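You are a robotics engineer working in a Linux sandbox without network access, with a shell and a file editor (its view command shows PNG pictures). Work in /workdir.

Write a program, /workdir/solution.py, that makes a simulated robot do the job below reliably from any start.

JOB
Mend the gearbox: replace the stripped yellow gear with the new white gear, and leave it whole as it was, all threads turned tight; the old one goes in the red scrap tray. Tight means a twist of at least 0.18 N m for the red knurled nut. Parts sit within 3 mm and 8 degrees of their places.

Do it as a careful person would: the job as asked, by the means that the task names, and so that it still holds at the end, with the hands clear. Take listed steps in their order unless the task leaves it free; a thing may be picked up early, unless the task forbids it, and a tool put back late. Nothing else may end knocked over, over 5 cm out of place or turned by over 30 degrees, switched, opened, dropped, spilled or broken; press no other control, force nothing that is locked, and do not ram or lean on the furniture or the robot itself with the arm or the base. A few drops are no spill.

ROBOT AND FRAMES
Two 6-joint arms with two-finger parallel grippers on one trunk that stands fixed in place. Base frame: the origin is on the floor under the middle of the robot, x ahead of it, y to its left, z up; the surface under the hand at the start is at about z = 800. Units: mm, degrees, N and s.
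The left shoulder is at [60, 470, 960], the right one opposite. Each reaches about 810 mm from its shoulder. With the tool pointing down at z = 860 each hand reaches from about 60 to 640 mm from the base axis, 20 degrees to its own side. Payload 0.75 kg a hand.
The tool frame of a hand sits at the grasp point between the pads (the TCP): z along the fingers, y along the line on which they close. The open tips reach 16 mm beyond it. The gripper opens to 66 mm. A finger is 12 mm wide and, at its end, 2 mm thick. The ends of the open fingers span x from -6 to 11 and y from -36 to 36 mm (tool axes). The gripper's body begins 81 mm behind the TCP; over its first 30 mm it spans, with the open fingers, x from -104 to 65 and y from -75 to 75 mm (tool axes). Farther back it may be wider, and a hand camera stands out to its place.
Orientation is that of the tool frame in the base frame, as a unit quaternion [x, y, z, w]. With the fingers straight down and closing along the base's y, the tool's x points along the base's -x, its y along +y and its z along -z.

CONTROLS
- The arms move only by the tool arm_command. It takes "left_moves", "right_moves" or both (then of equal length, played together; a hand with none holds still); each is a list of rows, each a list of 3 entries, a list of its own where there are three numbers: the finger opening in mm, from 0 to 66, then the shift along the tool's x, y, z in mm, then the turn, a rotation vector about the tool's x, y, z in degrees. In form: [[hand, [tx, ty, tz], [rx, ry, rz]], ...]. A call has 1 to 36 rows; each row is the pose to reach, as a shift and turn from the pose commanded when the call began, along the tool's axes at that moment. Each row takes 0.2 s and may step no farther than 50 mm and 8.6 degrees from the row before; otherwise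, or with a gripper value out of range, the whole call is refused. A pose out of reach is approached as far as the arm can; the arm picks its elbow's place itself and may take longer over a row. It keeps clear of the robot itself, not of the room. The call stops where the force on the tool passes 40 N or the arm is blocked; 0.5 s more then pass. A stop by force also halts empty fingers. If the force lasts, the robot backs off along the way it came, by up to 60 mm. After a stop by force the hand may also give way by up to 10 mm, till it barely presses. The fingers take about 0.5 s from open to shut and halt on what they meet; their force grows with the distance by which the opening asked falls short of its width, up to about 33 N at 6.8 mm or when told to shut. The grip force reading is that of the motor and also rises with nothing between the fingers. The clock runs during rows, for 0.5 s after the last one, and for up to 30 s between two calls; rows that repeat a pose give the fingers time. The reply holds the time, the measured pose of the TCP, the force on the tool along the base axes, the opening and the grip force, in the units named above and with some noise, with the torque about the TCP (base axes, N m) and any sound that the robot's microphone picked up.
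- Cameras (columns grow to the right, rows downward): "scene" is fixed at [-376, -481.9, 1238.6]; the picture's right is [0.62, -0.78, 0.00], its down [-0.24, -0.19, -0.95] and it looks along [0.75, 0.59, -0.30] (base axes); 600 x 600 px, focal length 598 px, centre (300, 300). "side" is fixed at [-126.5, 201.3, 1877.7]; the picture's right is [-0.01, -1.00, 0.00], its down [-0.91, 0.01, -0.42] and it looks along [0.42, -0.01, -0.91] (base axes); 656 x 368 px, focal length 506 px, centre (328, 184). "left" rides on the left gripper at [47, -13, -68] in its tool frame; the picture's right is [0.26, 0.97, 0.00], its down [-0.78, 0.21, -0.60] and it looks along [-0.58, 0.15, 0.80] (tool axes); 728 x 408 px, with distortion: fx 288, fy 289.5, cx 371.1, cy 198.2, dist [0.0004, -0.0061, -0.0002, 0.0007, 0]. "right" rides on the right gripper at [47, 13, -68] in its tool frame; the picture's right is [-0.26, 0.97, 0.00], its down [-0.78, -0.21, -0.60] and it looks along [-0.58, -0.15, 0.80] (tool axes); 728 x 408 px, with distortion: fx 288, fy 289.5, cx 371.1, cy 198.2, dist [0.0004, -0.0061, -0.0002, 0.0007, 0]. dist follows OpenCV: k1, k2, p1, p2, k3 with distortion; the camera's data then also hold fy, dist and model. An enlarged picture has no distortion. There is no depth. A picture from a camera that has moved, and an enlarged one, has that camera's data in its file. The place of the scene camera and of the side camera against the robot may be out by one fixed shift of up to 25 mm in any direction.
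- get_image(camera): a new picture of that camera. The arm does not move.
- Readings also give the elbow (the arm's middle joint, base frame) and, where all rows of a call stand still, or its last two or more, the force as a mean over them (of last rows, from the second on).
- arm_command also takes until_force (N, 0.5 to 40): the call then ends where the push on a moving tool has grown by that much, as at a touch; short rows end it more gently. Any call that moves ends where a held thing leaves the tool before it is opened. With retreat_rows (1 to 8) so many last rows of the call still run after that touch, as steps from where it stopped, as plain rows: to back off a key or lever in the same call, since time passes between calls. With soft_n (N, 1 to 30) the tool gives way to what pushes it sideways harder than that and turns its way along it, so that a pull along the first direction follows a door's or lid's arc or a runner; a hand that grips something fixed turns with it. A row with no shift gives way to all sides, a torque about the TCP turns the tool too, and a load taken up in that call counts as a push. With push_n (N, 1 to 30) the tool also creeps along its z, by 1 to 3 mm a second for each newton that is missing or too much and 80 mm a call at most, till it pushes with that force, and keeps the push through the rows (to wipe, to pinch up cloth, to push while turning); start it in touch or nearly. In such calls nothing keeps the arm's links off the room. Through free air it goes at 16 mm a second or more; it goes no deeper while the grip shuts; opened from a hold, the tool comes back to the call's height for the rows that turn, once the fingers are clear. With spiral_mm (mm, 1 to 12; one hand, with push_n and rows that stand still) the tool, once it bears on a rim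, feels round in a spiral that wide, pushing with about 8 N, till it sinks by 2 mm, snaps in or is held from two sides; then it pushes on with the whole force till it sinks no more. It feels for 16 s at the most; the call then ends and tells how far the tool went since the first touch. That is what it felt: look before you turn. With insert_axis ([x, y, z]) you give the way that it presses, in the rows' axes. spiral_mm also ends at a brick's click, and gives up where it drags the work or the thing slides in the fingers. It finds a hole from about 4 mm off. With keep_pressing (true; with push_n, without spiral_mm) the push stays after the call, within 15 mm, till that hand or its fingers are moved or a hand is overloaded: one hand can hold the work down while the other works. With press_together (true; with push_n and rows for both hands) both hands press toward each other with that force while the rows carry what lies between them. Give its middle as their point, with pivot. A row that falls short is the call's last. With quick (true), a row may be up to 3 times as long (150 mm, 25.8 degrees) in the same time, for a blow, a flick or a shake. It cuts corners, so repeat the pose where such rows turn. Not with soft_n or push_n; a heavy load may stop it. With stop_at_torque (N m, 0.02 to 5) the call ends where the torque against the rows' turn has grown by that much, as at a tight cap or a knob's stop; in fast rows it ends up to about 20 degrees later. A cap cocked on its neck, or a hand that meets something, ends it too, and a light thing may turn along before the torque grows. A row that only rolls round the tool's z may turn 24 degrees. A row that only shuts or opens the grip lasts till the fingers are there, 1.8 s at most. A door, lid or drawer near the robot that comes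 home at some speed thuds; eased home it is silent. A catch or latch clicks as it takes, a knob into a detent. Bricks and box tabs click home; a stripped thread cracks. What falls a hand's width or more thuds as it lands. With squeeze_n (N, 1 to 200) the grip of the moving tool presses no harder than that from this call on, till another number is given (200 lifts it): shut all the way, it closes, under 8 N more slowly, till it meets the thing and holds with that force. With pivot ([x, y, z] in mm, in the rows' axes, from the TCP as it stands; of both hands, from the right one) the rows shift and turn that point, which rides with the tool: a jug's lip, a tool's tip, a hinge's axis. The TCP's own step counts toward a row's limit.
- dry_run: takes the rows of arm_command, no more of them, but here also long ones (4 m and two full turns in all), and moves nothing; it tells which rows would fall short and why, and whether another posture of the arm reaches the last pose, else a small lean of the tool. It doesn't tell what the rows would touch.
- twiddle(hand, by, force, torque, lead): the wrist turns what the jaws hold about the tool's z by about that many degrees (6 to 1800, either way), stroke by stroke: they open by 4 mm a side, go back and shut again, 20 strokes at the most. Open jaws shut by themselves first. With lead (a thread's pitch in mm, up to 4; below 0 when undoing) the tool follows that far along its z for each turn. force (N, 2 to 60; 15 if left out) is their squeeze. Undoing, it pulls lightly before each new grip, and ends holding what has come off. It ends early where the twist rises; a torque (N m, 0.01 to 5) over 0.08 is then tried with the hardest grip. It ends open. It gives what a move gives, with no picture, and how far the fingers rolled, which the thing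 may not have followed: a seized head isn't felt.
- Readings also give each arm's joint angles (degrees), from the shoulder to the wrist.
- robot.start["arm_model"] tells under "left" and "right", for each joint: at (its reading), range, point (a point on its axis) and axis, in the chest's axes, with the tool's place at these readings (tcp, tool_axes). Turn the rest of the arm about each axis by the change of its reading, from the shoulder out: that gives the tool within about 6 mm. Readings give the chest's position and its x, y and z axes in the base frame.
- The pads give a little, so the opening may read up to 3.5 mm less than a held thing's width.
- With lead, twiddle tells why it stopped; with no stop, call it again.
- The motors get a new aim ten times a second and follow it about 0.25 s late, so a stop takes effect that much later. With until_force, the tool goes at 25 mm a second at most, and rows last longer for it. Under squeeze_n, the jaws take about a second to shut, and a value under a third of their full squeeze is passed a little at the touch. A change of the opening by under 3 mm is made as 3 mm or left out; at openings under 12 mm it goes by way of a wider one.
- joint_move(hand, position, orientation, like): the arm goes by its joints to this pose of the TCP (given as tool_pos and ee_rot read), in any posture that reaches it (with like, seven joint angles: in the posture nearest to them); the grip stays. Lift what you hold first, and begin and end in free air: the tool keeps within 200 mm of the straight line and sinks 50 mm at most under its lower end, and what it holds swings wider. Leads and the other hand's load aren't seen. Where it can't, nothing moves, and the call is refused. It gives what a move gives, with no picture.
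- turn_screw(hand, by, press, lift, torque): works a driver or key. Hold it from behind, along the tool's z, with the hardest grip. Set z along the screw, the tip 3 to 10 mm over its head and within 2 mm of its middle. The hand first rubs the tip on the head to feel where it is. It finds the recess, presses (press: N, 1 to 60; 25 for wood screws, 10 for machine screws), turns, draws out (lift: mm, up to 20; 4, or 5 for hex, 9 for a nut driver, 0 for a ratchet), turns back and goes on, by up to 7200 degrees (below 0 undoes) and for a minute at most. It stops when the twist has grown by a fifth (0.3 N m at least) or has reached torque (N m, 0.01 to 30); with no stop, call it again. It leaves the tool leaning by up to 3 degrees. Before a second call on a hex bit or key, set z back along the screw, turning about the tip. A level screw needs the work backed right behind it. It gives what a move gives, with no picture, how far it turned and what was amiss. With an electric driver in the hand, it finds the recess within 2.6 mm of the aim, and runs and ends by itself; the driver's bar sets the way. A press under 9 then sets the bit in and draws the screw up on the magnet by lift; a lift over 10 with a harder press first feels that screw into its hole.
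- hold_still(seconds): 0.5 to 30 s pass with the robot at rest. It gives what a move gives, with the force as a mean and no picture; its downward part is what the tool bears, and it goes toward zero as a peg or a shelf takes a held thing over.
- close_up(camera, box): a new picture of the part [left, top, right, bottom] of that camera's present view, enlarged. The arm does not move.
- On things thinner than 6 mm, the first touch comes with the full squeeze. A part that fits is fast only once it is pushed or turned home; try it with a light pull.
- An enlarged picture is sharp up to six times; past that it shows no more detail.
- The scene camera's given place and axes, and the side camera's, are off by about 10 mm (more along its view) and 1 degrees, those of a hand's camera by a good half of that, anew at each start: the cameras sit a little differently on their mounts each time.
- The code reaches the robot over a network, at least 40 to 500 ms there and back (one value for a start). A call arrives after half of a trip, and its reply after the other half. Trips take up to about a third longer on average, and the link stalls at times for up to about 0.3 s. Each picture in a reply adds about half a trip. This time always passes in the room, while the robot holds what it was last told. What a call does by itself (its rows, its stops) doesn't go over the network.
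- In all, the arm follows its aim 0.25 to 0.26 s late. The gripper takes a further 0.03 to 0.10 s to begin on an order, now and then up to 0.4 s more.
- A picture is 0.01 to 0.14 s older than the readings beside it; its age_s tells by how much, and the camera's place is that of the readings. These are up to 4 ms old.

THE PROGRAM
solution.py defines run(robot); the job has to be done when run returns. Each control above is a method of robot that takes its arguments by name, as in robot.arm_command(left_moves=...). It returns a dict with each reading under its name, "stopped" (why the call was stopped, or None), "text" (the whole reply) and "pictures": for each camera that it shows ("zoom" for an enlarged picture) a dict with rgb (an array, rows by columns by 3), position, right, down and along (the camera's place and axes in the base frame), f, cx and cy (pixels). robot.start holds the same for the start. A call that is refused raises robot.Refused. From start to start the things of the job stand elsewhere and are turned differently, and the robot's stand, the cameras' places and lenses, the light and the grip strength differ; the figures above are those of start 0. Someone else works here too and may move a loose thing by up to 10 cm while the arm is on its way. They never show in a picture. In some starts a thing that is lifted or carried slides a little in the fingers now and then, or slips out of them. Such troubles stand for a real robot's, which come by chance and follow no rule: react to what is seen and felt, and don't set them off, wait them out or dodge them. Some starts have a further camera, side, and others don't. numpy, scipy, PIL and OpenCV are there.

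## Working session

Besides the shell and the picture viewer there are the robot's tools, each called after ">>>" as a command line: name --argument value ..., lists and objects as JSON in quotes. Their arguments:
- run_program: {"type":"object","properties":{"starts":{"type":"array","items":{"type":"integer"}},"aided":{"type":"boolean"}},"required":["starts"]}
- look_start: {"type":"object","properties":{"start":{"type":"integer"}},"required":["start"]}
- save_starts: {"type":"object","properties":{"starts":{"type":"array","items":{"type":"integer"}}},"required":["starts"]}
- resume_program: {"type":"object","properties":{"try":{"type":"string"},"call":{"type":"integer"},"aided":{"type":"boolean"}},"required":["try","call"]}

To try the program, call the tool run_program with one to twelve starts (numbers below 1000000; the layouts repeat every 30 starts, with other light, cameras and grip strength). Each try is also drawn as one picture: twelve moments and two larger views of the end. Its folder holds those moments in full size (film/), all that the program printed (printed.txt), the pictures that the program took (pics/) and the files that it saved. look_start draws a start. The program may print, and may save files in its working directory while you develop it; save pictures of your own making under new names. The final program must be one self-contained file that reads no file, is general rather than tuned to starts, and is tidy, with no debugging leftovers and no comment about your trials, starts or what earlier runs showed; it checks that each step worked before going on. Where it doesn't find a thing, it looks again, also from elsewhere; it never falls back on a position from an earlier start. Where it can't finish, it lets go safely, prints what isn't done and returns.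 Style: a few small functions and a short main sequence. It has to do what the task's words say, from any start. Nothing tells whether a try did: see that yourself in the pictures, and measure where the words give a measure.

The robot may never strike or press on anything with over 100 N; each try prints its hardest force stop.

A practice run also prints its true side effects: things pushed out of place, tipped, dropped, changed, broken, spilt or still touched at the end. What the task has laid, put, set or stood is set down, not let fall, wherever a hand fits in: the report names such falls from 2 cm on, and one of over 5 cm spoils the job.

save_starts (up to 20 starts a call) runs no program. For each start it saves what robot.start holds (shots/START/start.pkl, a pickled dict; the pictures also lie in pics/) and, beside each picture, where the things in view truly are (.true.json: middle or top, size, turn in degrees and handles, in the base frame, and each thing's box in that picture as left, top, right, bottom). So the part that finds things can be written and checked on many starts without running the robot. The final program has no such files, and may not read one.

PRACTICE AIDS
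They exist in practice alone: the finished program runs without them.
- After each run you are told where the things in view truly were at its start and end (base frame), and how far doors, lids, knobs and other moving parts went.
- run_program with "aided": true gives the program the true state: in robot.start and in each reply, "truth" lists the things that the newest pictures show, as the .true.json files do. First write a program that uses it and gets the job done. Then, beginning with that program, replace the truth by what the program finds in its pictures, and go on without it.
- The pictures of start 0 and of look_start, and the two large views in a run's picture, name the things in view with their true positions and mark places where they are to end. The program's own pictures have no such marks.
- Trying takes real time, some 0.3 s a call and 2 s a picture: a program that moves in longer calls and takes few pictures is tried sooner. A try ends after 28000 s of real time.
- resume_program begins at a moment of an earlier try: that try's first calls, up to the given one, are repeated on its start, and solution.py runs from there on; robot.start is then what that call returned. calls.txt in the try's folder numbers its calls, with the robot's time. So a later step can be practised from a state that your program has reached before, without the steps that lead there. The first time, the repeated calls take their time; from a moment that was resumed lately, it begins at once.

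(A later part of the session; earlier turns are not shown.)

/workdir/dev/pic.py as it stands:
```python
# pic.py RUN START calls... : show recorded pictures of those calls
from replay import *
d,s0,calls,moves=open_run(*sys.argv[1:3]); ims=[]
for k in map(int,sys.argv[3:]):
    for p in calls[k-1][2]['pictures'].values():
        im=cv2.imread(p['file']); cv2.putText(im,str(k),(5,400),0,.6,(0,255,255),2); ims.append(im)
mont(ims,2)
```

>>> run_program --starts '[20,50,31,33,37,41,42,44,52,54,55,59]' --aided true

```text
start 20: the program ran to its end; ended at 987 s after 377 calls; force stops 0; side effects: none; picture: runs/025_start20/film.png
truly, at the start (base frame, mm): gearbox housing middle [391.0, 4.0, 854.0], turned -95.0 degrees; black gear middle [394.0, 33.0, 853.0], turned -95.0 degrees; white gear middle [415.0, 146.0, 818.0], turned -98.0 degrees; blue gear middle [389.0, -26.0, 871.0], turned -95.0 degrees; bridge bar middle [391.0, 4.0, 886.0], turned -95.0 degrees; red knurled nut middle [391.0, 4.0, 898.0], turned -95.0 degrees; stripped yellow gear middle [391.0, 4.0, 862.0], turned -95.0 degrees; scrap top [404.0, -190.0, 813.0], turned -89.0 degrees; plywood work board middle [380.0, 49.0, 804.0], turned -89.0 degrees; red scrap tray middle [404.0, -190.0, 820.0], turned -89.0 degrees; blue motor shaft middle [640.0, 164.0, 835.0], turned to 0.0 degrees (shut 0.0, open 360.0); super glue tube middle [599.0, -248.0, 805.0], turned 118.0 degrees; blue turntable motor middle [657.0, 178.0, 817.0], turned 38.0 degrees; black cross connector middle [628.0, -112.0, 810.0], turned -74.0 degrees; super glue tube cap middle [626.0, -234.0, 806.0], turned 118.0 degrees; cardboard disc middle [699.0, 51.0, 804.0], turned -90.0 degrees
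truly, at the end (base frame, mm): gearbox housing middle [383.0, 3.0, 854.0], turned -101.0 degrees; black gear middle [389.0, 32.0, 853.0], turned -101.0 degrees; white gear middle [383.0, 3.0, 862.0], turned -100.0 degrees; blue gear middle [377.0, -27.0, 871.0], turned -111.0 degrees; bridge bar middle [383.0, 2.0, 886.0], turned -101.0 degrees; red knurled nut middle [383.0, 3.0, 898.0], turned 138.0 degrees; stripped yellow gear middle [404.0, -188.0, 822.0], turned -133.0 degrees; scrap top [404.0, -190.0, 813.0], turned -89.0 degrees; gearbox leaflet middle [390.0, 602.0, 933.0], turned -88.0 degrees; red scrap tray middle [404.0, -190.0, 820.0], turned -89.0 degrees
truly, parts that move: blue motor shaft turns from 0 (shut) to 360 (open) degrees: 0 at the start, 0 to 0 on the way, 0 at the end
377  calls 377 pictures 101 real 1201 s cpu 119

start 50: the program ran to its end; ended at 1044 s after 378 calls; force stops 0; side effects: none; picture: runs/025_start50/film.png
truly, at the start (base frame, mm): gearbox housing middle [391.0, 4.0, 854.0], turned -95.0 degrees; black gear middle [394.0, 33.0, 853.0], turned -95.0 degrees; white gear middle [415.0, 146.0, 818.0], turned -98.0 degrees; blue gear middle [389.0, -26.0, 871.0], turned -95.0 degrees; bridge bar middle [391.0, 4.0, 886.0], turned -95.0 degrees; red knurled nut middle [391.0, 4.0, 898.0], turned -95.0 degrees; stripped yellow gear middle [391.0, 4.0, 862.0], turned -95.0 degrees; scrap top [404.0, -190.0, 813.0], turned -89.0 degrees; red scrap tray middle [404.0, -190.0, 820.0], turned -89.0 degrees; plywood work board middle [380.0, 49.0, 804.0], turned -89.0 degrees; super glue tube middle [599.0, -248.0, 805.0], turned 118.0 degrees; super glue tube cap middle [626.0, -234.0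, 806.0], turned 118.0 degrees; black cross connector middle [628.0, -112.0, 810.0], turned -74.0 degrees; blue motor shaft middle [640.0, 164.0, 835.0], turned to 0.0 degrees (shut 0.0, open 360.0); pencil middle [625.0, -375.0, 804.0], turned -76.0 degrees; blue turntable motor middle [657.0, 177.0, 817.0], turned 38.0 degrees
truly, at the end (base frame, mm): gearbox housing middle [377.0, 3.0, 854.0], turned -105.0 degrees; black gear middle [385.0, 32.0, 853.0], turned -105.0 degrees; white gear middle [377.0, 3.0, 862.0], turned -134.0 degrees; blue gear middle [369.0, -26.0, 871.0], turned -105.0 degrees; bridge bar middle [378.0, 4.0, 886.0], turned -105.0 degrees; red knurled nut middle [377.0, 3.0, 898.0], turned 129.0 degrees; stripped yellow gear middle [408.0, -187.0, 822.0], turned -133.0 degrees; scrap top [404.0, -190.0, 813.0], turned -89.0 degrees; gearbox leaflet middle [390.0, 602.0, 933.0], turned -88.0 degrees; red scrap tray middle [404.0, -190.0, 820.0], turned -89.0 degrees
truly, parts that move: blue motor shaft turns from 0 (shut) to 360 (open) degrees: 0 at the start, 0 to 0 on the way, 0 at the end; right turn button turns from 0 (shut) to 90 (open) degrees: -0 at the start, -0 to -0 on the way, -0 at the end
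378  calls 378 pictures 101 real 1257 s cpu 117

start 31: the program ran to its end; ended at 833 s after 353 calls; force stops 0; side effects: none; picture: runs/025_start31/film.png
truly, at the start (base frame, mm): gearbox housing middle [398.0, 47.0, 854.0], turned -85.0 degrees; black gear middle [395.0, 77.0, 853.0], turned -85.0 degrees; white gear middle [433.0, 236.0, 818.0], turned 9.0 degrees; blue gear middle [401.0, 17.0, 871.0], turned -85.0 degrees; bridge bar middle [398.0, 47.0, 886.0], turned -85.0 degrees; red knurled nut middle [398.0, 47.0, 898.0], turned -85.0 degrees; stripped yellow gear middle [398.0, 47.0, 862.0], turned -85.0 degrees; scrap top [403.0, -142.0, 813.0], turned -91.0 degrees; red scrap tray middle [403.0, -142.0, 820.0], turned -91.0 degrees; plywood work board middle [387.0, 99.0, 804.0], turned -91.0 degrees; super glue tube middle [599.0, -198.0, 805.0], turned 118.0 degrees; black cross connector middle [628.0, -62.0, 810.0], turned -74.0 degrees; super glue tube cap middle [626.0, -184.0, 806.0], turned 118.0 degrees; blue motor shaft middle [640.0, 214.0, 835.0], turned to 0.0 degrees (shut 0.0, open 360.0); pencil middle [625.0, -325.0, 804.0], turned -76.0 degrees
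truly, at the end (base frame, mm): gearbox housing middle [398.0, 46.0, 854.0], turned -85.0 degrees; black gear middle [395.0, 76.0, 853.0], turned -85.0 degrees; white gear middle [398.0, 46.0, 862.0], turned 125.0 degrees; blue gear middle [400.0, 17.0, 871.0], turned 104.0 degrees; bridge bar middle [398.0, 46.0, 886.0], turned -86.0 degrees; red knurled nut middle [398.0, 46.0, 898.0], turned -179.0 degrees; stripped yellow gear middle [405.0, -140.0, 822.0], turned -78.0 degrees; scrap top [403.0, -142.0, 813.0], turned -91.0 degrees; gearbox leaflet middle [391.0, 638.0, 933.0], turned -93.0 degrees; red scrap tray middle [403.0, -142.0, 820.0], turned -91.0 degrees
truly, parts that move: blue motor shaft turns from 0 (shut) to 360 (open) degrees: 0 at the start, 0 to 0 on the way, 0 at the end
353  calls 353 pictures 101 real 1131 s cpu 118

start 33: the program ran to its end; ended at 922 s after 363 calls; force stops 0; side effects: none; picture: runs/025_start33/film.png
truly, at the start (base frame, mm): gearbox housing middle [393.0, 42.0, 854.0], turned -64.0 degrees; black gear middle [381.0, 70.0, 853.0], turned -64.0 degrees; white gear middle [317.0, 246.0, 818.0], turned -169.0 degrees; blue gear middle [406.0, 15.0, 871.0], turned -64.0 degrees; bridge bar middle [393.0, 42.0, 886.0], turned -64.0 degrees; red knurled nut middle [393.0, 42.0, 898.0], turned -64.0 degrees; stripped yellow gear middle [393.0, 42.0, 862.0], turned -64.0 degrees; scrap top [398.0, -180.0, 813.0], turned -91.0 degrees; red scrap tray middle [398.0, -180.0, 820.0], turned -91.0 degrees; plywood work board middle [382.0, 61.0, 804.0], turned -91.0 degrees; black cross connector middle [628.0, -112.0, 810.0], turned -74.0 degrees; blue motor shaft middle [640.0, 164.0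, 835.0], turned to 0.0 degrees (shut 0.0, open 360.0); super glue tube middle [599.0, -248.0, 805.0], turned 118.0 degrees; super glue tube cap middle [626.0, -234.0, 806.0], turned 118.0 degrees; blue turntable motor middle [657.0, 178.0, 817.0], turned 38.0 degrees; big cardboard offcut middle [595.0, 369.0, 802.0], turned -88.0 degrees
truly, at the end (base frame, mm): gearbox housing middle [393.0, 44.0, 854.0], turned -64.0 degrees; black gear middle [380.0, 71.0, 853.0], turned -64.0 degrees; white gear middle [393.0, 43.0, 862.0], turned 146.0 degrees; blue gear middle [406.0, 16.0, 871.0], turned -45.0 degrees; bridge bar middle [393.0, 44.0, 886.0], turned -65.0 degrees; red knurled nut middle [393.0, 44.0, 898.0], turned -169.0 degrees; stripped yellow gear middle [394.0, -174.0, 822.0], turned -70.0 degrees; scrap top [398.0, -180.0, 813.0], turned -91.0 degrees; gearbox leaflet middle [380.0, 599.0, 933.0], turned -92.0 degrees; red scrap tray middle [398.0, -180.0, 820.0], turned -91.0 degrees
truly, parts that move: blue motor shaft turns from 0 (shut) to 360 (open) degrees: 0 at the start, 0 to 0 on the way, 0 at the end; right turn button turns from 0 (shut) to 90 (open) degrees: -0 at the start, -0 to -0 on the way, -0 at the end
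363  calls 363 pictures 101 real 1153 s cpu 111

start 37: the program ran to its end; ended at 926 s after 392 calls; force stops 0; side effects: none; picture: runs/025_start37/film.png
truly, at the start (base frame, mm): gearbox housing middle [333.0, -7.0, 854.0], turned -101.0 degrees; black gear middle [339.0, 23.0, 853.0], turned -101.0 degrees; white gear middle [252.0, 159.0, 818.0], turned -112.0 degrees; blue gear middle [328.0, -36.0, 871.0], turned -101.0 degrees; bridge bar middle [333.0, -7.0, 886.0], turned -101.0 degrees; red knurled nut middle [333.0, -7.0, 898.0], turned -101.0 degrees; stripped yellow gear middle [333.0, -7.0, 862.0], turned -101.0 degrees; scrap top [339.0, -186.0, 813.0], turned -90.0 degrees; plywood work board middle [320.0, 54.0, 804.0], turned -90.0 degrees; red scrap tray middle [339.0, -186.0, 820.0], turned -90.0 degrees; blue motor shaft middle [590.0, 164.0, 835.0], turned to 0.0 degrees (shut 0.0, open 360.0); super glue tube middle [549.0, -248.0, 805.0], turned 118.0 degrees; black cross connector middle [578.0, -112.0, 810.0], turned -74.0 degrees; blue turntable motor middle [607.0, 178.0, 817.0], turned 38.0 degrees; super glue tube cap middle [576.0, -234.0, 806.0], turned 118.0 degrees
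truly, at the end (base frame, mm): gearbox housing middle [333.0, -7.0, 854.0], turned -102.0 degrees; black gear middle [339.0, 23.0, 853.0], turned -102.0 degrees; white gear middle [333.0, -7.0, 862.0], turned 108.0 degrees; blue gear middle [327.0, -36.0, 871.0], turned 178.0 degrees; bridge bar middle [333.0, -6.0, 886.0], turned -102.0 degrees; red knurled nut middle [333.0, -7.0, 898.0], turned 121.0 degrees; stripped yellow gear middle [338.0, -183.0, 822.0], turned -138.0 degrees; scrap top [339.0, -186.0, 813.0], turned -90.0 degrees; gearbox leaflet middle [336.0, 596.0, 933.0], turned -86.0 degrees; red scrap tray middle [339.0, -186.0, 820.0], turned -90.0 degrees; big cardboard offcut middle [545.0, 369.0, 802.0], turned -88.0 degrees; small cardboard offcut middle [542.0, -509.0, 802.0], turned 1.0 degrees
truly, parts that move: blue motor shaft turns from 0 (shut) to 360 (open) degrees: 0 at the start, 0 to 0 on the way, 0 at the end
204   MISSING None [('slip_on', 1082), ('check_housing', 971)]
225   MISSING None [('take', 1013), ('reach_round', 1005)]
268   MISSING None [('slip_on', 1082), ('check_housing', 971)]
299   MISSING None [('slip_on', 1082), ('check_housing', 971)]
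392  calls 392 pictures 110 real 1200 s cpu 124

start 41: the program ran to its end; ended at 881 s after 369 calls; force stops 0; side effects: none; picture: runs/025_start41/film.png
truly, at the start (base frame, mm): gearbox housing middle [393.0, -74.0, 854.0], turned -100.0 degrees; black gear middle [398.0, -45.0, 853.0], turned -100.0 degrees; white gear middle [369.0, 185.0, 818.0], turned 43.0 degrees; blue gear middle [388.0, -104.0, 871.0], turned -100.0 degrees; bridge bar middle [393.0, -74.0, 886.0], turned -100.0 degrees; red knurled nut middle [393.0, -74.0, 898.0], turned -100.0 degrees; stripped yellow gear middle [393.0, -74.0, 862.0], turned -100.0 degrees; scrap top [409.0, -261.0, 813.0], turned -90.0 degrees; plywood work board middle [389.0, -21.0, 804.0], turned -90.0 degrees; red scrap tray middle [409.0, -261.0, 820.0], turned -90.0 degrees; blue motor shaft middle [640.0, 114.0, 835.0], turned to 0.0 degrees (shut 0.0, open 360.0); blue turntable motor middle [657.0, 128.0, 817.0], turned 38.0 degrees; big cardboard offcut middle [595.0, 319.0, 802.0], turned -88.0 degrees; cardboard disc middle [699.0, 1.0, 804.0], turned -90.0 degrees; black cross connector middle [628.0, -162.0, 810.0], turned -74.0 degrees
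truly, at the end (base frame, mm): gearbox housing middle [392.0, -75.0, 854.0], turned -100.0 degrees; black gear middle [397.0, -45.0, 853.0], turned -100.0 degrees; white gear middle [392.0, -75.0, 862.0], turned 140.0 degrees; blue gear middle [387.0, -104.0, 871.0], turned -100.0 degrees; bridge bar middle [392.0, -74.0, 886.0], turned -100.0 degrees; red knurled nut middle [392.0, -75.0, 898.0], turned -99.0 degrees; stripped yellow gear middle [410.0, -260.0, 822.0], turned -109.0 degrees; scrap top [409.0, -261.0, 813.0], turned -90.0 degrees; gearbox leaflet middle [366.0, 545.0, 933.0], turned -91.0 degrees; red scrap tray middle [409.0, -261.0, 820.0], turned -90.0 degrees
truly, parts that move: blue motor shaft turns from 0 (shut) to 360 (open) degrees: 0 at the start, 0 to 0 on the way, 0 at the end; glue stick in the gun slides from 0 (shut) to 72 (open) mm: 0 at the start, 0 to 0 on the way, 0 at the end; right turn button turns from 0 (shut) to 90 (open) degrees: -0 at the start, -0 to -0 on the way, -0 at the end
369  calls 369 pictures 101 real 1146 s cpu 113

start 42: the program ran to its end; ended at 896 s after 360 calls; force stops 0; side effects: none; picture: runs/025_start42/film.png
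truly, at the start (base frame, mm): gearbox housing middle [343.0, -57.0, 854.0], turned -106.0 degrees; black gear middle [351.0, -28.0, 853.0], turned -106.0 degrees; white gear middle [305.0, 145.0, 818.0], turned 18.0 degrees; blue gear middle [335.0, -86.0, 871.0], turned -106.0 degrees; bridge bar middle [343.0, -57.0, 886.0], turned -106.0 degrees; red knurled nut middle [343.0, -57.0, 898.0], turned -106.0 degrees; stripped yellow gear middle [343.0, -57.0, 862.0], turned -106.0 degrees; scrap top [339.0, -268.0, 813.0], turned -91.0 degrees; red scrap tray middle [339.0, -268.0, 820.0], turned -91.0 degrees; plywood work board middle [323.0, -27.0, 804.0], turned -91.0 degrees; super glue tube middle [549.0, -298.0, 805.0], turned 118.0 degrees; super glue tube cap middle [576.0, -284.0, 806.0], turned 118.0 degrees; black cross connector middle [578.0, -162.0, 810.0], turned -74.0 degrees; pencil middle [575.0, -425.0, 804.0], turned -76.0 degrees; blue motor shaft middle [590.0, 114.0, 835.0], turned to 0.0 degrees (shut 0.0, open 360.0); blue turntable motor middle [607.0, 127.0, 817.0], turned 38.0 degrees
truly, at the end (base frame, mm): gearbox housing middle [342.0, -56.0, 854.0], turned -105.0 degrees; black gear middle [349.0, -27.0, 853.0], turned -105.0 degrees; white gear middle [341.0, -56.0, 862.0], turned 75.0 degrees; blue gear middle [334.0, -85.0, 871.0], turned -105.0 degrees; bridge bar middle [341.0, -55.0, 886.0], turned -105.0 degrees; red knurled nut middle [342.0, -56.0, 898.0], turned -135.0 degrees; stripped yellow gear middle [339.0, -265.0, 822.0], turned -137.0 degrees; scrap top [339.0, -267.0, 813.0], turned -91.0 degrees; gearbox leaflet middle [338.0, 538.0, 933.0], turned -91.0 degrees; red scrap tray middle [339.0, -267.0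, 820.0], turned -91.0 degrees; big cardboard offcut middle [545.0, 319.0, 802.0], turned -88.0 degrees
truly, parts that move: blue motor shaft turns from 0 (shut) to 360 (open) degrees: 0 at the start, 0 to 0 on the way, 0 at the end
360  calls 360 pictures 101 real 1171 s cpu 112

start 44: the program ran to its end; ended at 865 s after 357 calls; force stops 0; side effects: none; picture: runs/025_start44/film.png
truly, at the start (base frame, mm): gearbox housing middle [324.0, -61.0, 854.0], turned -68.0 degrees; black gear middle [313.0, -33.0, 853.0], turned -68.0 degrees; white gear middle [380.0, 144.0, 818.0], turned -21.0 degrees; blue gear middle [335.0, -89.0, 871.0], turned -68.0 degrees; bridge bar middle [324.0, -61.0, 886.0], turned -68.0 degrees; red knurled nut middle [324.0, -61.0, 898.0], turned -68.0 degrees; stripped yellow gear middle [324.0, -61.0, 862.0], turned -68.0 degrees; scrap top [346.0, -234.0, 813.0], turned -92.0 degrees; plywood work board middle [334.0, 6.0, 804.0], turned -92.0 degrees; red scrap tray middle [346.0, -234.0, 820.0], turned -92.0 degrees; blue motor shaft middle [590.0, 114.0, 835.0], turned to 0.0 degrees (shut 0.0, open 360.0); blue turntable motor middle [607.0, 127.0, 817.0], turned 38.0 degrees; super glue tube middle [549.0, -298.0, 805.0], turned 118.0 degrees
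truly, at the end (base frame, mm): gearbox housing middle [324.0, -61.0, 854.0], turned -68.0 degrees; black gear middle [313.0, -33.0, 853.0], turned -68.0 degrees; white gear middle [324.0, -61.0, 862.0], turned -38.0 degrees; blue gear middle [335.0, -88.0, 871.0], turned -68.0 degrees; bridge bar middle [324.0, -60.0, 886.0], turned -68.0 degrees; red knurled nut middle [324.0, -61.0, 898.0], turned -37.0 degrees; stripped yellow gear middle [347.0, -230.0, 822.0], turned -137.0 degrees; scrap top [346.0, -234.0, 813.0], turned -92.0 degrees; gearbox leaflet middle [335.0, 546.0, 933.0], turned -91.0 degrees; red scrap tray middle [346.0, -234.0, 820.0], turned -92.0 degrees; big cardboard offcut middle [545.0, 319.0, 802.0], turned -88.0 degrees
truly, parts that move: blue motor shaft turns from 0 (shut) to 360 (open) degrees: 0 at the start, 0 to 0 on the way, 0 at the end
357  calls 357 pictures 101 real 1154 s cpu 116

start 52: the program ran to its end; ended at 879 s after 362 calls; force stops 0; side effects: none; picture: runs/025_start52/film.png
truly, at the start (base frame, mm): gearbox housing middle [343.0, -88.0, 854.0], turned -78.0 degrees; black gear middle [337.0, -59.0, 853.0], turned -78.0 degrees; white gear middle [302.0, 179.0, 818.0], turned -39.0 degrees; blue gear middle [349.0, -117.0, 871.0], turned -78.0 degrees; bridge bar middle [343.0, -88.0, 886.0], turned -78.0 degrees; red knurled nut middle [343.0, -88.0, 898.0], turned -78.0 degrees; stripped yellow gear middle [343.0, -88.0, 862.0], turned -78.0 degrees; scrap top [469.0, -94.0, 813.0], turned 91.0 degrees; plywood work board middle [374.0, -29.0, 804.0], turned -89.0 degrees; red scrap tray middle [469.0, -94.0, 820.0], turned 91.0 degrees; black cross connector middle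 [628.0, -162.0, 810.0], turned -74.0 degrees; super glue tube middle [599.0, -298.0, 805.0], turned 118.0 degrees; super glue tube cap middle [626.0, -284.0, 806.0], turned 118.0 degrees; blue motor shaft middle [640.0, 114.0, 835.0], turned to 0.0 degrees (shut 0.0, open 360.0)
truly, at the end (base frame, mm): gearbox housing middle [344.0, -87.0, 854.0], turned -78.0 degrees; black gear middle [338.0, -58.0, 853.0], turned -78.0 degrees; white gear middle [344.0, -87.0, 862.0], turned 132.0 degrees; blue gear middle [350.0, -116.0, 871.0], turned -78.0 degrees; bridge bar middle [344.0, -87.0, 886.0], turned -78.0 degrees; red knurled nut middle [344.0, -87.0, 898.0], turned -170.0 degrees; stripped yellow gear middle [463.0, -86.0, 822.0], turned -103.0 degrees; scrap top [469.0, -94.0, 813.0], turned 91.0 degrees; gearbox leaflet middle [383.0, 523.0, 933.0], turned -88.0 degrees
truly, parts that move: blue motor shaft turns from 0 (shut) to 360 (open) degrees: 0 at the start, 0 to 0 on the way, 0 at the end
362  calls 362 pictures 101 real 1132 s cpu 109

start 54: the program ran to its end; ended at 915 s after 387 calls; force stops 0; side effects: none; picture: runs/025_start54/film.png
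truly, at the start (base frame, mm): gearbox housing middle [390.0, -92.0, 854.0], turned -90.0 degrees; black gear middle [390.0, -62.0, 853.0], turned -90.0 degrees; white gear middle [416.0, 199.0, 818.0], turned -178.0 degrees; blue gear middle [390.0, -122.0, 871.0], turned -90.0 degrees; bridge bar middle [390.0, -92.0, 886.0], turned -90.0 degrees; red knurled nut middle [390.0, -92.0, 898.0], turned -90.0 degrees; stripped yellow gear middle [390.0, -92.0, 862.0], turned -90.0 degrees; scrap top [442.0, -245.0, 813.0], turned -91.0 degrees; plywood work board middle [428.0, -4.0, 804.0], turned -91.0 degrees; red scrap tray middle [442.0, -245.0, 820.0], turned -91.0 degrees; blue motor shaft middle [690.0, 164.0, 835.0], turned to 0.0 degrees (shut 0.0, open 360.0); blue turntable motor middle [707.0, 178.0, 817.0], turned 38.0 degrees
truly, at the end (base frame, mm): gearbox housing middle [390.0, -92.0, 854.0], turned -90.0 degrees; black gear middle [390.0, -62.0, 853.0], turned -90.0 degrees; white gear middle [390.0, -91.0, 862.0], turned -119.0 degrees; blue gear middle [390.0, -122.0, 871.0], turned -89.0 degrees; bridge bar middle [390.0, -91.0, 886.0], turned -90.0 degrees; red knurled nut middle [390.0, -92.0, 898.0], turned -106.0 degrees; stripped yellow gear middle [442.0, -242.0, 822.0], turned -106.0 degrees; scrap top [442.0, -244.0, 813.0], turned -91.0 degrees; gearbox leaflet middle [433.0, 601.0, 933.0], turned -90.0 degrees; red scrap tray middle [442.0, -244.0, 820.0], turned -91.0 degrees
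truly, parts that move: blue motor shaft turns from 0 (shut) to 360 (open) degrees: 0 at the start, 0 to 0 on the way, 0 at the end; top drawer unit drawer slides from 0 (shut) to 455 (open) mm: 0 at the start, 0 to 0 on the way, 0 at the end; glue stick in the gun slides from 0 (shut) to 72 (open) mm: 0 at the start, 0 to 0 on the way, 0 at the end
176   MISSING None [('take', 1013), ('reach_round', 1005)]
387  calls 387 pictures 114 real 1295 s cpu 213

start 55: the program ran to its end; ended at 321 s after 128 calls; force stops 0; side effects: gb bridge is still touched; picture: runs/025_start55/film.png
truly, at the start (base frame, mm): gearbox housing middle [367.0, -1.0, 854.0], turned -108.0 degrees; black gear middle [377.0, 27.0, 853.0], turned -108.0 degrees; white gear middle [380.0, 232.0, 818.0], turned -86.0 degrees; blue gear middle [358.0, -30.0, 871.0], turned -108.0 degrees; bridge bar middle [367.0, -1.0, 886.0], turned -108.0 degrees; red knurled nut middle [367.0, -1.0, 898.0], turned -108.0 degrees; stripped yellow gear middle [367.0, -1.0, 862.0], turned -108.0 degrees; scrap top [411.0, -230.0, 813.0], turned -88.0 degrees; red scrap tray middle [411.0, -230.0, 820.0], turned -88.0 degrees; plywood work board middle [384.0, 9.0, 804.0], turned -88.0 degrees; blue motor shaft middle [640.0, 114.0, 835.0], turned to 0.0 degrees (shut 0.0, open 360.0); black cross connector middle [628.0, -162.0, 810.0], turned -74.0 degrees; super glue tube middle [599.0, -298.0, 805.0], turned 118.0 degrees; big cardboard offcut middle [595.0, 319.0, 802.0], turned -88.0 degrees; blue turntable motor middle [657.0, 128.0, 817.0], turned 38.0 degrees; super glue tube cap middle [626.0, -284.0, 806.0], turned 118.0 degrees
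truly, at the end (base frame, mm): gearbox housing middle [367.0, -1.0, 854.0], turned -108.0 degrees; black gear middle [377.0, 27.0, 853.0], turned -108.0 degrees; white gear middle [380.0, 232.0, 818.0], turned -86.0 degrees; blue gear middle [358.0, -30.0, 871.0], turned -108.0 degrees; bridge bar middle [209.0, 376.0, 1098.0], turned -2.0 degrees; red knurled nut middle [330.0, -336.0, 808.0], turned -133.0 degrees; stripped yellow gear middle [367.0, -1.0, 862.0], turned -108.0 degrees; scrap top [411.0, -230.0, 813.0], turned -88.0 degrees; gearbox leaflet middle [392.0, 545.0, 933.0], turned -89.0 degrees; red scrap tray middle [411.0, -230.0, 820.0], turned -88.0 degrees
truly, parts that move: blue motor shaft turns from 0 (shut) to 360 (open) degrees: 0 at the start, 0 to 0 on the way, 0 at the end
126   MISSING None [('set_down', 1051)]
126  stopped: no hand can bring the bar to a free spot. Not done: put the bar aside; put the blue gear aside; 
126  could not clear away: no hand can bring the bar to a free spot
128  calls 128 pictures 38 real 590 s cpu 74

start 59: the program ran to its end; ended at 985 s after 371 calls; force stops 0; side effects: none; picture: runs/025_start59/film.png
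truly, at the start (base frame, mm): gearbox housing middle [317.0, -34.0, 854.0], turned -92.0 degrees; black gear middle [319.0, -4.0, 853.0], turned -92.0 degrees; white gear middle [423.0, 11.0, 818.0], turned -90.0 degrees; blue gear middle [316.0, -64.0, 871.0], turned -92.0 degrees; bridge bar middle [317.0, -34.0, 886.0], turned -92.0 degrees; red knurled nut middle [317.0, -34.0, 898.0], turned -92.0 degrees; stripped yellow gear middle [317.0, -34.0, 862.0], turned -92.0 degrees; scrap top [358.0, -206.0, 813.0], turned -90.0 degrees; plywood work board middle [338.0, 34.0, 804.0], turned -90.0 degrees; red scrap tray middle [358.0, -206.0, 820.0], turned -90.0 degrees; blue motor shaft middle [590.0, 164.0, 835.0], turned to 0.0 degrees (shut 0.0, open 360.0); blue turntable motor middle [607.0, 177.0, 817.0], turned 38.0 degrees; super glue tube middle [549.0, -248.0, 805.0], turned 118.0 degrees; black cross connector middle [578.0, -112.0, 810.0], turned -74.0 degrees; cardboard disc middle [649.0, 51.0, 804.0], turned -90.0 degrees; super glue tube cap middle [576.0, -234.0, 806.0], turned 118.0 degrees
truly, at the end (base frame, mm): gearbox housing middle [317.0, -33.0, 854.0], turned -93.0 degrees; black gear middle [319.0, -3.0, 853.0], turned -93.0 degrees; white gear middle [317.0, -33.0, 862.0], turned -123.0 degrees; blue gear middle [315.0, -63.0, 871.0], turned -93.0 degrees; bridge bar middle [317.0, -33.0, 886.0], turned -93.0 degrees; red knurled nut middle [317.0, -33.0, 898.0], turned -152.0 degrees; stripped yellow gear middle [361.0, -204.0, 822.0], turned -134.0 degrees; scrap top [358.0, -206.0, 813.0], turned -90.0 degrees; gearbox leaflet middle [340.0, 592.0, 933.0], turned -87.0 degrees; red scrap tray middle [358.0, -206.0, 820.0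], turned -90.0 degrees; big cardboard offcut middle [545.0, 369.0, 802.0], turned -88.0 degrees; small cardboard offcut middle [541.0, -509.0, 802.0], turned 1.0 degrees
truly, parts that move: blue motor shaft turns from 0 (shut) to 360 (open) degrees: 0 at the start, 0 to 0 on the way, 0 at the end
194   MISSING None [('slip_on', 1082), ('check_housing', 971)]
283   MISSING None [('slip_on', 1082), ('check_housing', 971)]
371  calls 371 pictures 105 real 1243 s cpu 120
```

```bash
cd /workdir; grep survey runs/025_start55/log.txt | cut -c1-330; awk '$1>=100' runs/025_start55/log.txt | cut -c1-170; cd dev; python3 pic.py 025 55 121 122 123 124 125 126
```

```text
 28  survey -> board (374.0 12.0 809.0 y92.0 t0.0) ends [-690.  325.] housing (363.8 -3.3 809.0 y-107.4 t0.0)T(367 -1 809 y-108 t0 @28) tray (404.0 -230.0 809.0 y92.0 t0.0)T(411 -230 809 y-88 t0 @28) white (386.0 238.0 809.0 y0.0 t0.0)T(380 232 809 y-86 t0 @28)
100   grip_nut -> nut (365.3 -2.5 895.6 y-107.5 t0.0) off [ 0.2 -0.5  0.2] T(367 -1 896 y94 t0 @100)
101   roll -285 j5 -154.9 (365.5 -2.6 918.3 y31.7 t0.2) F[1.9 3.6 2. ] M-0.07 w25.0
101   lift_nut T(368 -1 896 y18 t1 @101)
102    move err [ 0.1 -1.2 -0.7 -0.2  0.1  0.1] F[-1.5 -3.9 -1.2] M-0.00 w25.0 slack 21
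104    find -> nut 0.96 (365.9 -3.4 903.4 y-99.4 t0.5) d[0.5 0.5 0.1]
104    held nut (0.5 -0.1 22.2 y146.2 t0.4) change [ 0.7 -0.1 -0.1  0.5  0.4  6.9]
104    find -> box 0.95 (365.0 -2.3 808.9 y-107.6 t0.4) d[-0.3  0.1 -0.1]
104   lift_nut -> True T(368 -2 904 y18 t0 @104) T(367 -1 809 y-108 t0 @104)
104  unscrew -> True
104  done: undo the nut
104  set_down nut ground (326.3 -339.9 800.0 y92.0 t0.0)
108   find -> nut 0.93 (325.2 -338.8 913.5 y90.4 t1.2) d[-0.2 -0.3 -3.5]
108   held nut (0.9 -0.1 25.7 y148.1 t2.8) change [ 0.4  0.   3.5 -0.1  2.4  1.9]
110   move err [ 3.5  2.5  5.6  0.7 -0.5 -0.1] F[-0.2 -0.2 10.4] M0.02 w25.0 slack 309
111   release -> (329.3 -337.6 799.2 y91.9 t0.5)
113   spots red 1.26[ 330 -334    0]
114   find -> nut 0.95 (329.2 -336.9 799.7 y92.1 t1.0) d[-0.8 -2.9  2.2]
114  done: put the nut aside
114  take bar left tool (364.4 -5.3 898.0 y72.5 t0.0) T(368 -1 881 y-108 t0 @114)
119   find -> box 0.94 (371.1 0.5 811.1 y-107.0 t0.4) d[5.9 3.  2.1]
119   level -> left lean [-3. -1. -1.] rise 2.0
119   find -> bar 0.95 (371.7 0.1 881.6 y-106.9 t0.4) d[0.  0.3 0.6]
119   check_mounted -> bar 0.6 T(368 -1 881 y-108 t0 @119) T(367 -1 809 y-108 t0 @119)
121   reach_round -> part (371.7 -0.2 881.0 y-107.0 t0.0) tool (369.7 -2.6 898.3 y73.0 t0.2) T(368 -1 881 y-108 t0 @121)
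123   move err [-0.8  1.2 -1.2  0.6  0.4  0.1] F[-6.4 10.6 -3.6] M0.03 w21.8 slack 11
123  take -> F[-6.4 10.6 -3.6] M0.03 w21.8
123  set_down bar ground (297.1 151.4 809.0 y-88.0 t0.0)
126   find -> bar 0.97 (292.5 150.8 921.1 y1.7 t1.0) d[-0.9  0.1  0.1]
126   held bar (2.4 0.1 17.5 y-179.7 t0.5) change [ 0.9  0.1 -0.1  0.  -0.2  0.2]
126   MISSING None [('set_down', 1051)]
126  stopped: no hand can bring the bar to a free spot. Not done: put the bar aside; put the blue gear aside; scrap the yellow gear; fit the white gear; refit the blue ge
126  could not clear away: no hand can bring the bar to a free spot
128  calls 128 pictures 38 real 590 s cpu 74
```

View /workdir/view/a.png

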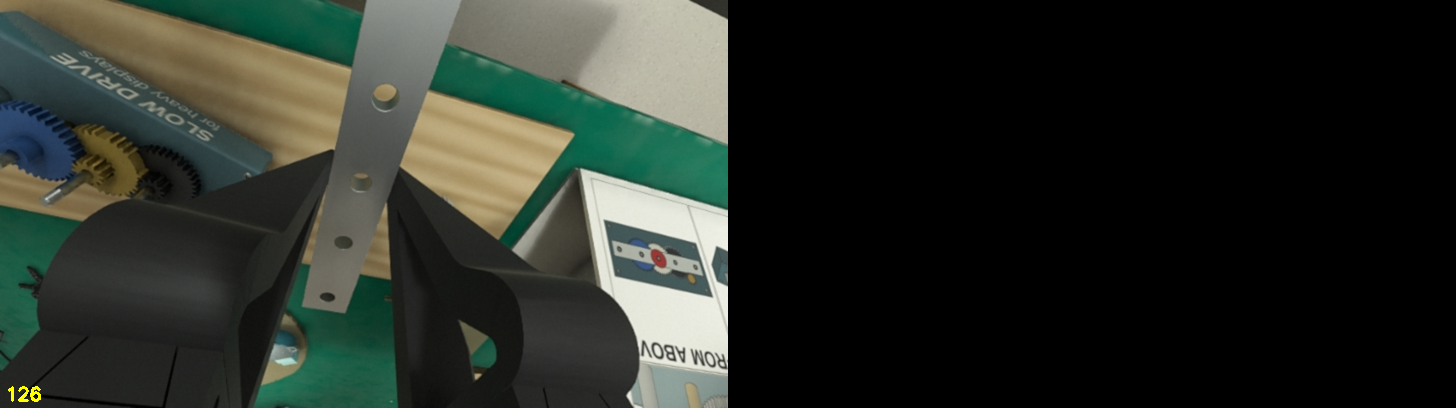

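```bash
cd /workdir && grep "grip_nut ->\|roll \|lift_nut\|check_mounted\|twist" runs/025_start50/log.txt | cut -c1-135 | head -70
```

```text
 35   check_mounted -> nut 0.3 T(391 4 890 y-95 t0 @35) T(391 4 809 y-95 t0 @35)
 44   grip_nut -> nut (395.1 7.2 890.0 y-93.4 t0.0) off [ 0.4 -0.5 -0.1] T(391 4 890 y-95 t0 @44)
 45   roll -25 j5 105.2 (395.3 6.9 911.9 y22.9 t0.2) F[ 6.7 -8.2  0.3] M-0.11 w25.7
 50   grip_nut -> nut (395.2 6.7 890.1 y-93.4 t0.0) off [-0.  -0.   1.5] T(391 4 890 y-71 t0 @50)
 51   roll -285 j5 -155.4 (395.5 6.3 914.4 y-76.6 t0.4) F[-1.7  2.7 -0.8] M-0.06 w25.2
 56   grip_nut -> nut (395.2 6.5 890.9 y-93.4 t0.0) off [-0.1  0.4  0.9] T(391 4 891 y-151 t0 @56)
 57   roll -285 j5 -154.6 (395.5 6.7 914.4 y-77.3 t0.3) F[-9.6 12.6 -0.6] M-0.11 w25.7
 66   grip_nut -> nut (395.2 6.7 891.6 y-93.4 t0.0) off [ 0.  -0.3 -5. ] T(391 4 892 y134 t0 @66)
 67   roll -285 j5 -155.2 (394.6 6.8 909.4 y-76.8 t0.4) F[ 3.4 -3.   0.7] M-0.08 w25.1
 74   grip_nut -> nut (394.1 6.9 892.4 y-93.4 t0.0) off [-0.7 -0.1  1. ] T(390 4 893 y58 t0 @74)
 75   roll -285 j5 -155.2 (394.1 7.9 916.2 y-76.9 t0.2) F[  7.3 -10.6   3.5] M-0.10 w25.7
 80   grip_nut -> nut (394.0 7.0 893.2 y-93.4 t0.0) off [ 0.4 -0.   1.4] T(390 4 894 y-17 t0 @80)
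 81   roll -285 j5 -154.5 (394.3 6.8 917.5 y-77.5 t0.3) F[ 1.5 -1.6  0.2] M-0.09 w25.1
 86   grip_nut -> nut (394.0 6.9 894.0 y-93.4 t0.0) off [ 0.2 -0.2  1.2] T(390 4 894 y-94 t0 @86)
 87   roll -285 j5 -155.1 (394.4 7.0 917.7 y-76.8 t0.2) F[-3.4  5.3 -0.4] M-0.08 w25.7
 96   grip_nut -> nut (394.1 6.7 894.8 y-93.4 t0.0) off [-0.8  0.1 -3.1] T(390 4 895 y-170 t0 @96)
 97   roll -285 j5 -155.3 (394.1 7.8 914.6 y-76.8 t0.5) F[-2.4  3.4  0.3] M-0.12 w25.2
102   grip_nut -> nut (393.7 7.3 895.6 y-93.4 t0.0) off [ 0.6 -0.1 -0.5] T(390 4 896 y115 t0 @102)
103   roll -285 j5 -154.9 (393.7 6.6 917.9 y-77.1 t0.3) F[-5.4  8.   0.3] M-0.05 w25.7
103   lift_nut T(390 4 897 y39 t1 @103)
106   lift_nut -> True T(389 3 907 y39 t1 @106) T(390 4 809 y-96 t0 @106)
119   check_mounted -> bar 0.3 T(390 4 881 y-96 t0 @119) T(390 4 809 y-96 t0 @119)
142   check_mounted -> blue -0.6 T(387 -26 862 y-96 t0 @142) T(390 4 809 y-96 t0 @142)
164   check_mounted -> yellow -0.6 T(390 4 853 y-96 t0 @164) T(390 4 809 y-96 t0 @164)
214   check_mounted -> white -1.2 T(390 4 853 y-125 t0 @214) T(390 4 809 y-96 t0 @214)
243   check_mounted -> blue -0.7 T(387 -26 862 y-95 t0 @243) T(390 4 809 y-96 t0 @243)
270   check_mounted -> bar 0.3 T(390 5 881 y-95 t0 @270) T(390 4 809 y-96 t0 @270)
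294   check_mounted -> nut 6.2 T(390 4 896 y158 t0 @294) T(390 4 809 y-96 t0 @294)
296   check_mounted -> nut 6.3 T(390 4 896 y158 t0 @296) T(390 4 809 y-96 t0 @296)
299   twist 0.08 j5 46.4 w40.2
300   twist 0.05 j5 50.5 w40.2
301   twist 0.08 j5 54.5 w40.2
310   grip_nut -> nut (393.9 6.9 896.0 y-94.4 t0.0) off [ 0.7 -1.  -0.4] T(390 4 896 y158 t0 @310)
311   roll 290 j5 130.3 (394.9 6.9 916.8 y-2.1 t0.2) F[ 3.2 -5.   1.7] M0.03 w25.2
319   grip_nut -> nut (393.6 7.1 895.2 y-94.4 t0.0) off [ 0.4 -0.4  0.9] T(390 4 896 y-135 t0 @319)
320   roll 290 j5 130.2 (394.0 6.9 917.7 y-2.0 t0.1) F[-5.8  7.6 -0.5] M0.09 w25.7
327   grip_nut -> nut (393.3 7.6 894.4 y-94.4 t0.0) off [ 0.2 -0.2 -0.8] T(389 4 895 y-64 t0 @327)
328   roll 290 j5 130.5 (389.2 5.8 915.1 y-2.7 t0.6) F[-0.1 -1.6 -0.2] M0.06 w25.4
334   grip_nut -> nut (389.4 6.1 893.6 y-94.4 t0.0) off [-0.   0.9 -1. ] T(385 3 894 y8 t0 @334)
335   roll 290 j5 130.1 (386.9 6.3 913.8 y-2.6 t0.7) F[  7.  -12.5   4.7] M0.11 w25.4
342   grip_nut -> nut (387.7 6.0 892.8 y-94.4 t0.0) off [-0.1  0.1 -1.3] T(383 3 893 y76 t0 @342)
343   roll 290 j5 130.4 (384.2 5.6 913.4 y-3.2 t0.5) F[ 1.1 -3.5  0.2] M0.08 w25.7
349   grip_nut -> nut (383.6 5.7 892.0 y-94.4 t0.0) off [ 0.1  0.1 -0.1] T(380 2 892 y145 t0 @349)
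350   roll 290 j5 130.2 (383.3 5.5 913.7 y-3.1 t0.1) F[-1.1  2.  -0.1] M0.09 w25.2
355   grip_nut -> nut (383.3 5.9 891.2 y-94.4 t0.0) off [ 0.1 -0.3  1.4] T(379 2 892 y-142 t0 @355)
356   roll 290 j5 129.8 (382.9 5.7 914.2 y-2.7 t0.1) F[-5.5  7.2 -0.8] M0.07 w25.5
362   grip_nut -> nut (382.4 5.8 890.4 y-94.4 t0.0) off [ 0.3 -0.5 -0.2] T(378 2 891 y-75 t0 @362)
363   roll 290 j5 -18.4 (381.1 6.4 912.0 y145.4 t0.3) F[-6.1  9.9  0.5] M-0.24 w25.9
364   twist 0.34 j5 -15.8 w25.9
365   twist 0.34 j5 -11.8 w25.9
366   twist 0.35 j5 -7.6 w25.7
367   twist 0.18 j5 -3.3 w25.4
368   twist 0.13 j5 0.7 w25.2
369   twist 0.33 j5 4.1 w25.1
370   twist 0.31 j5 8.0 w25.2
371   twist 0.39 j5 12.1 w25.2
372   twist 0.45 j5 15.9 w25.4
376   check_mounted -> nut -0.8 T(377 3 890 y129 t0 @376) T(377 3 809 y-105 t0 @376)
```

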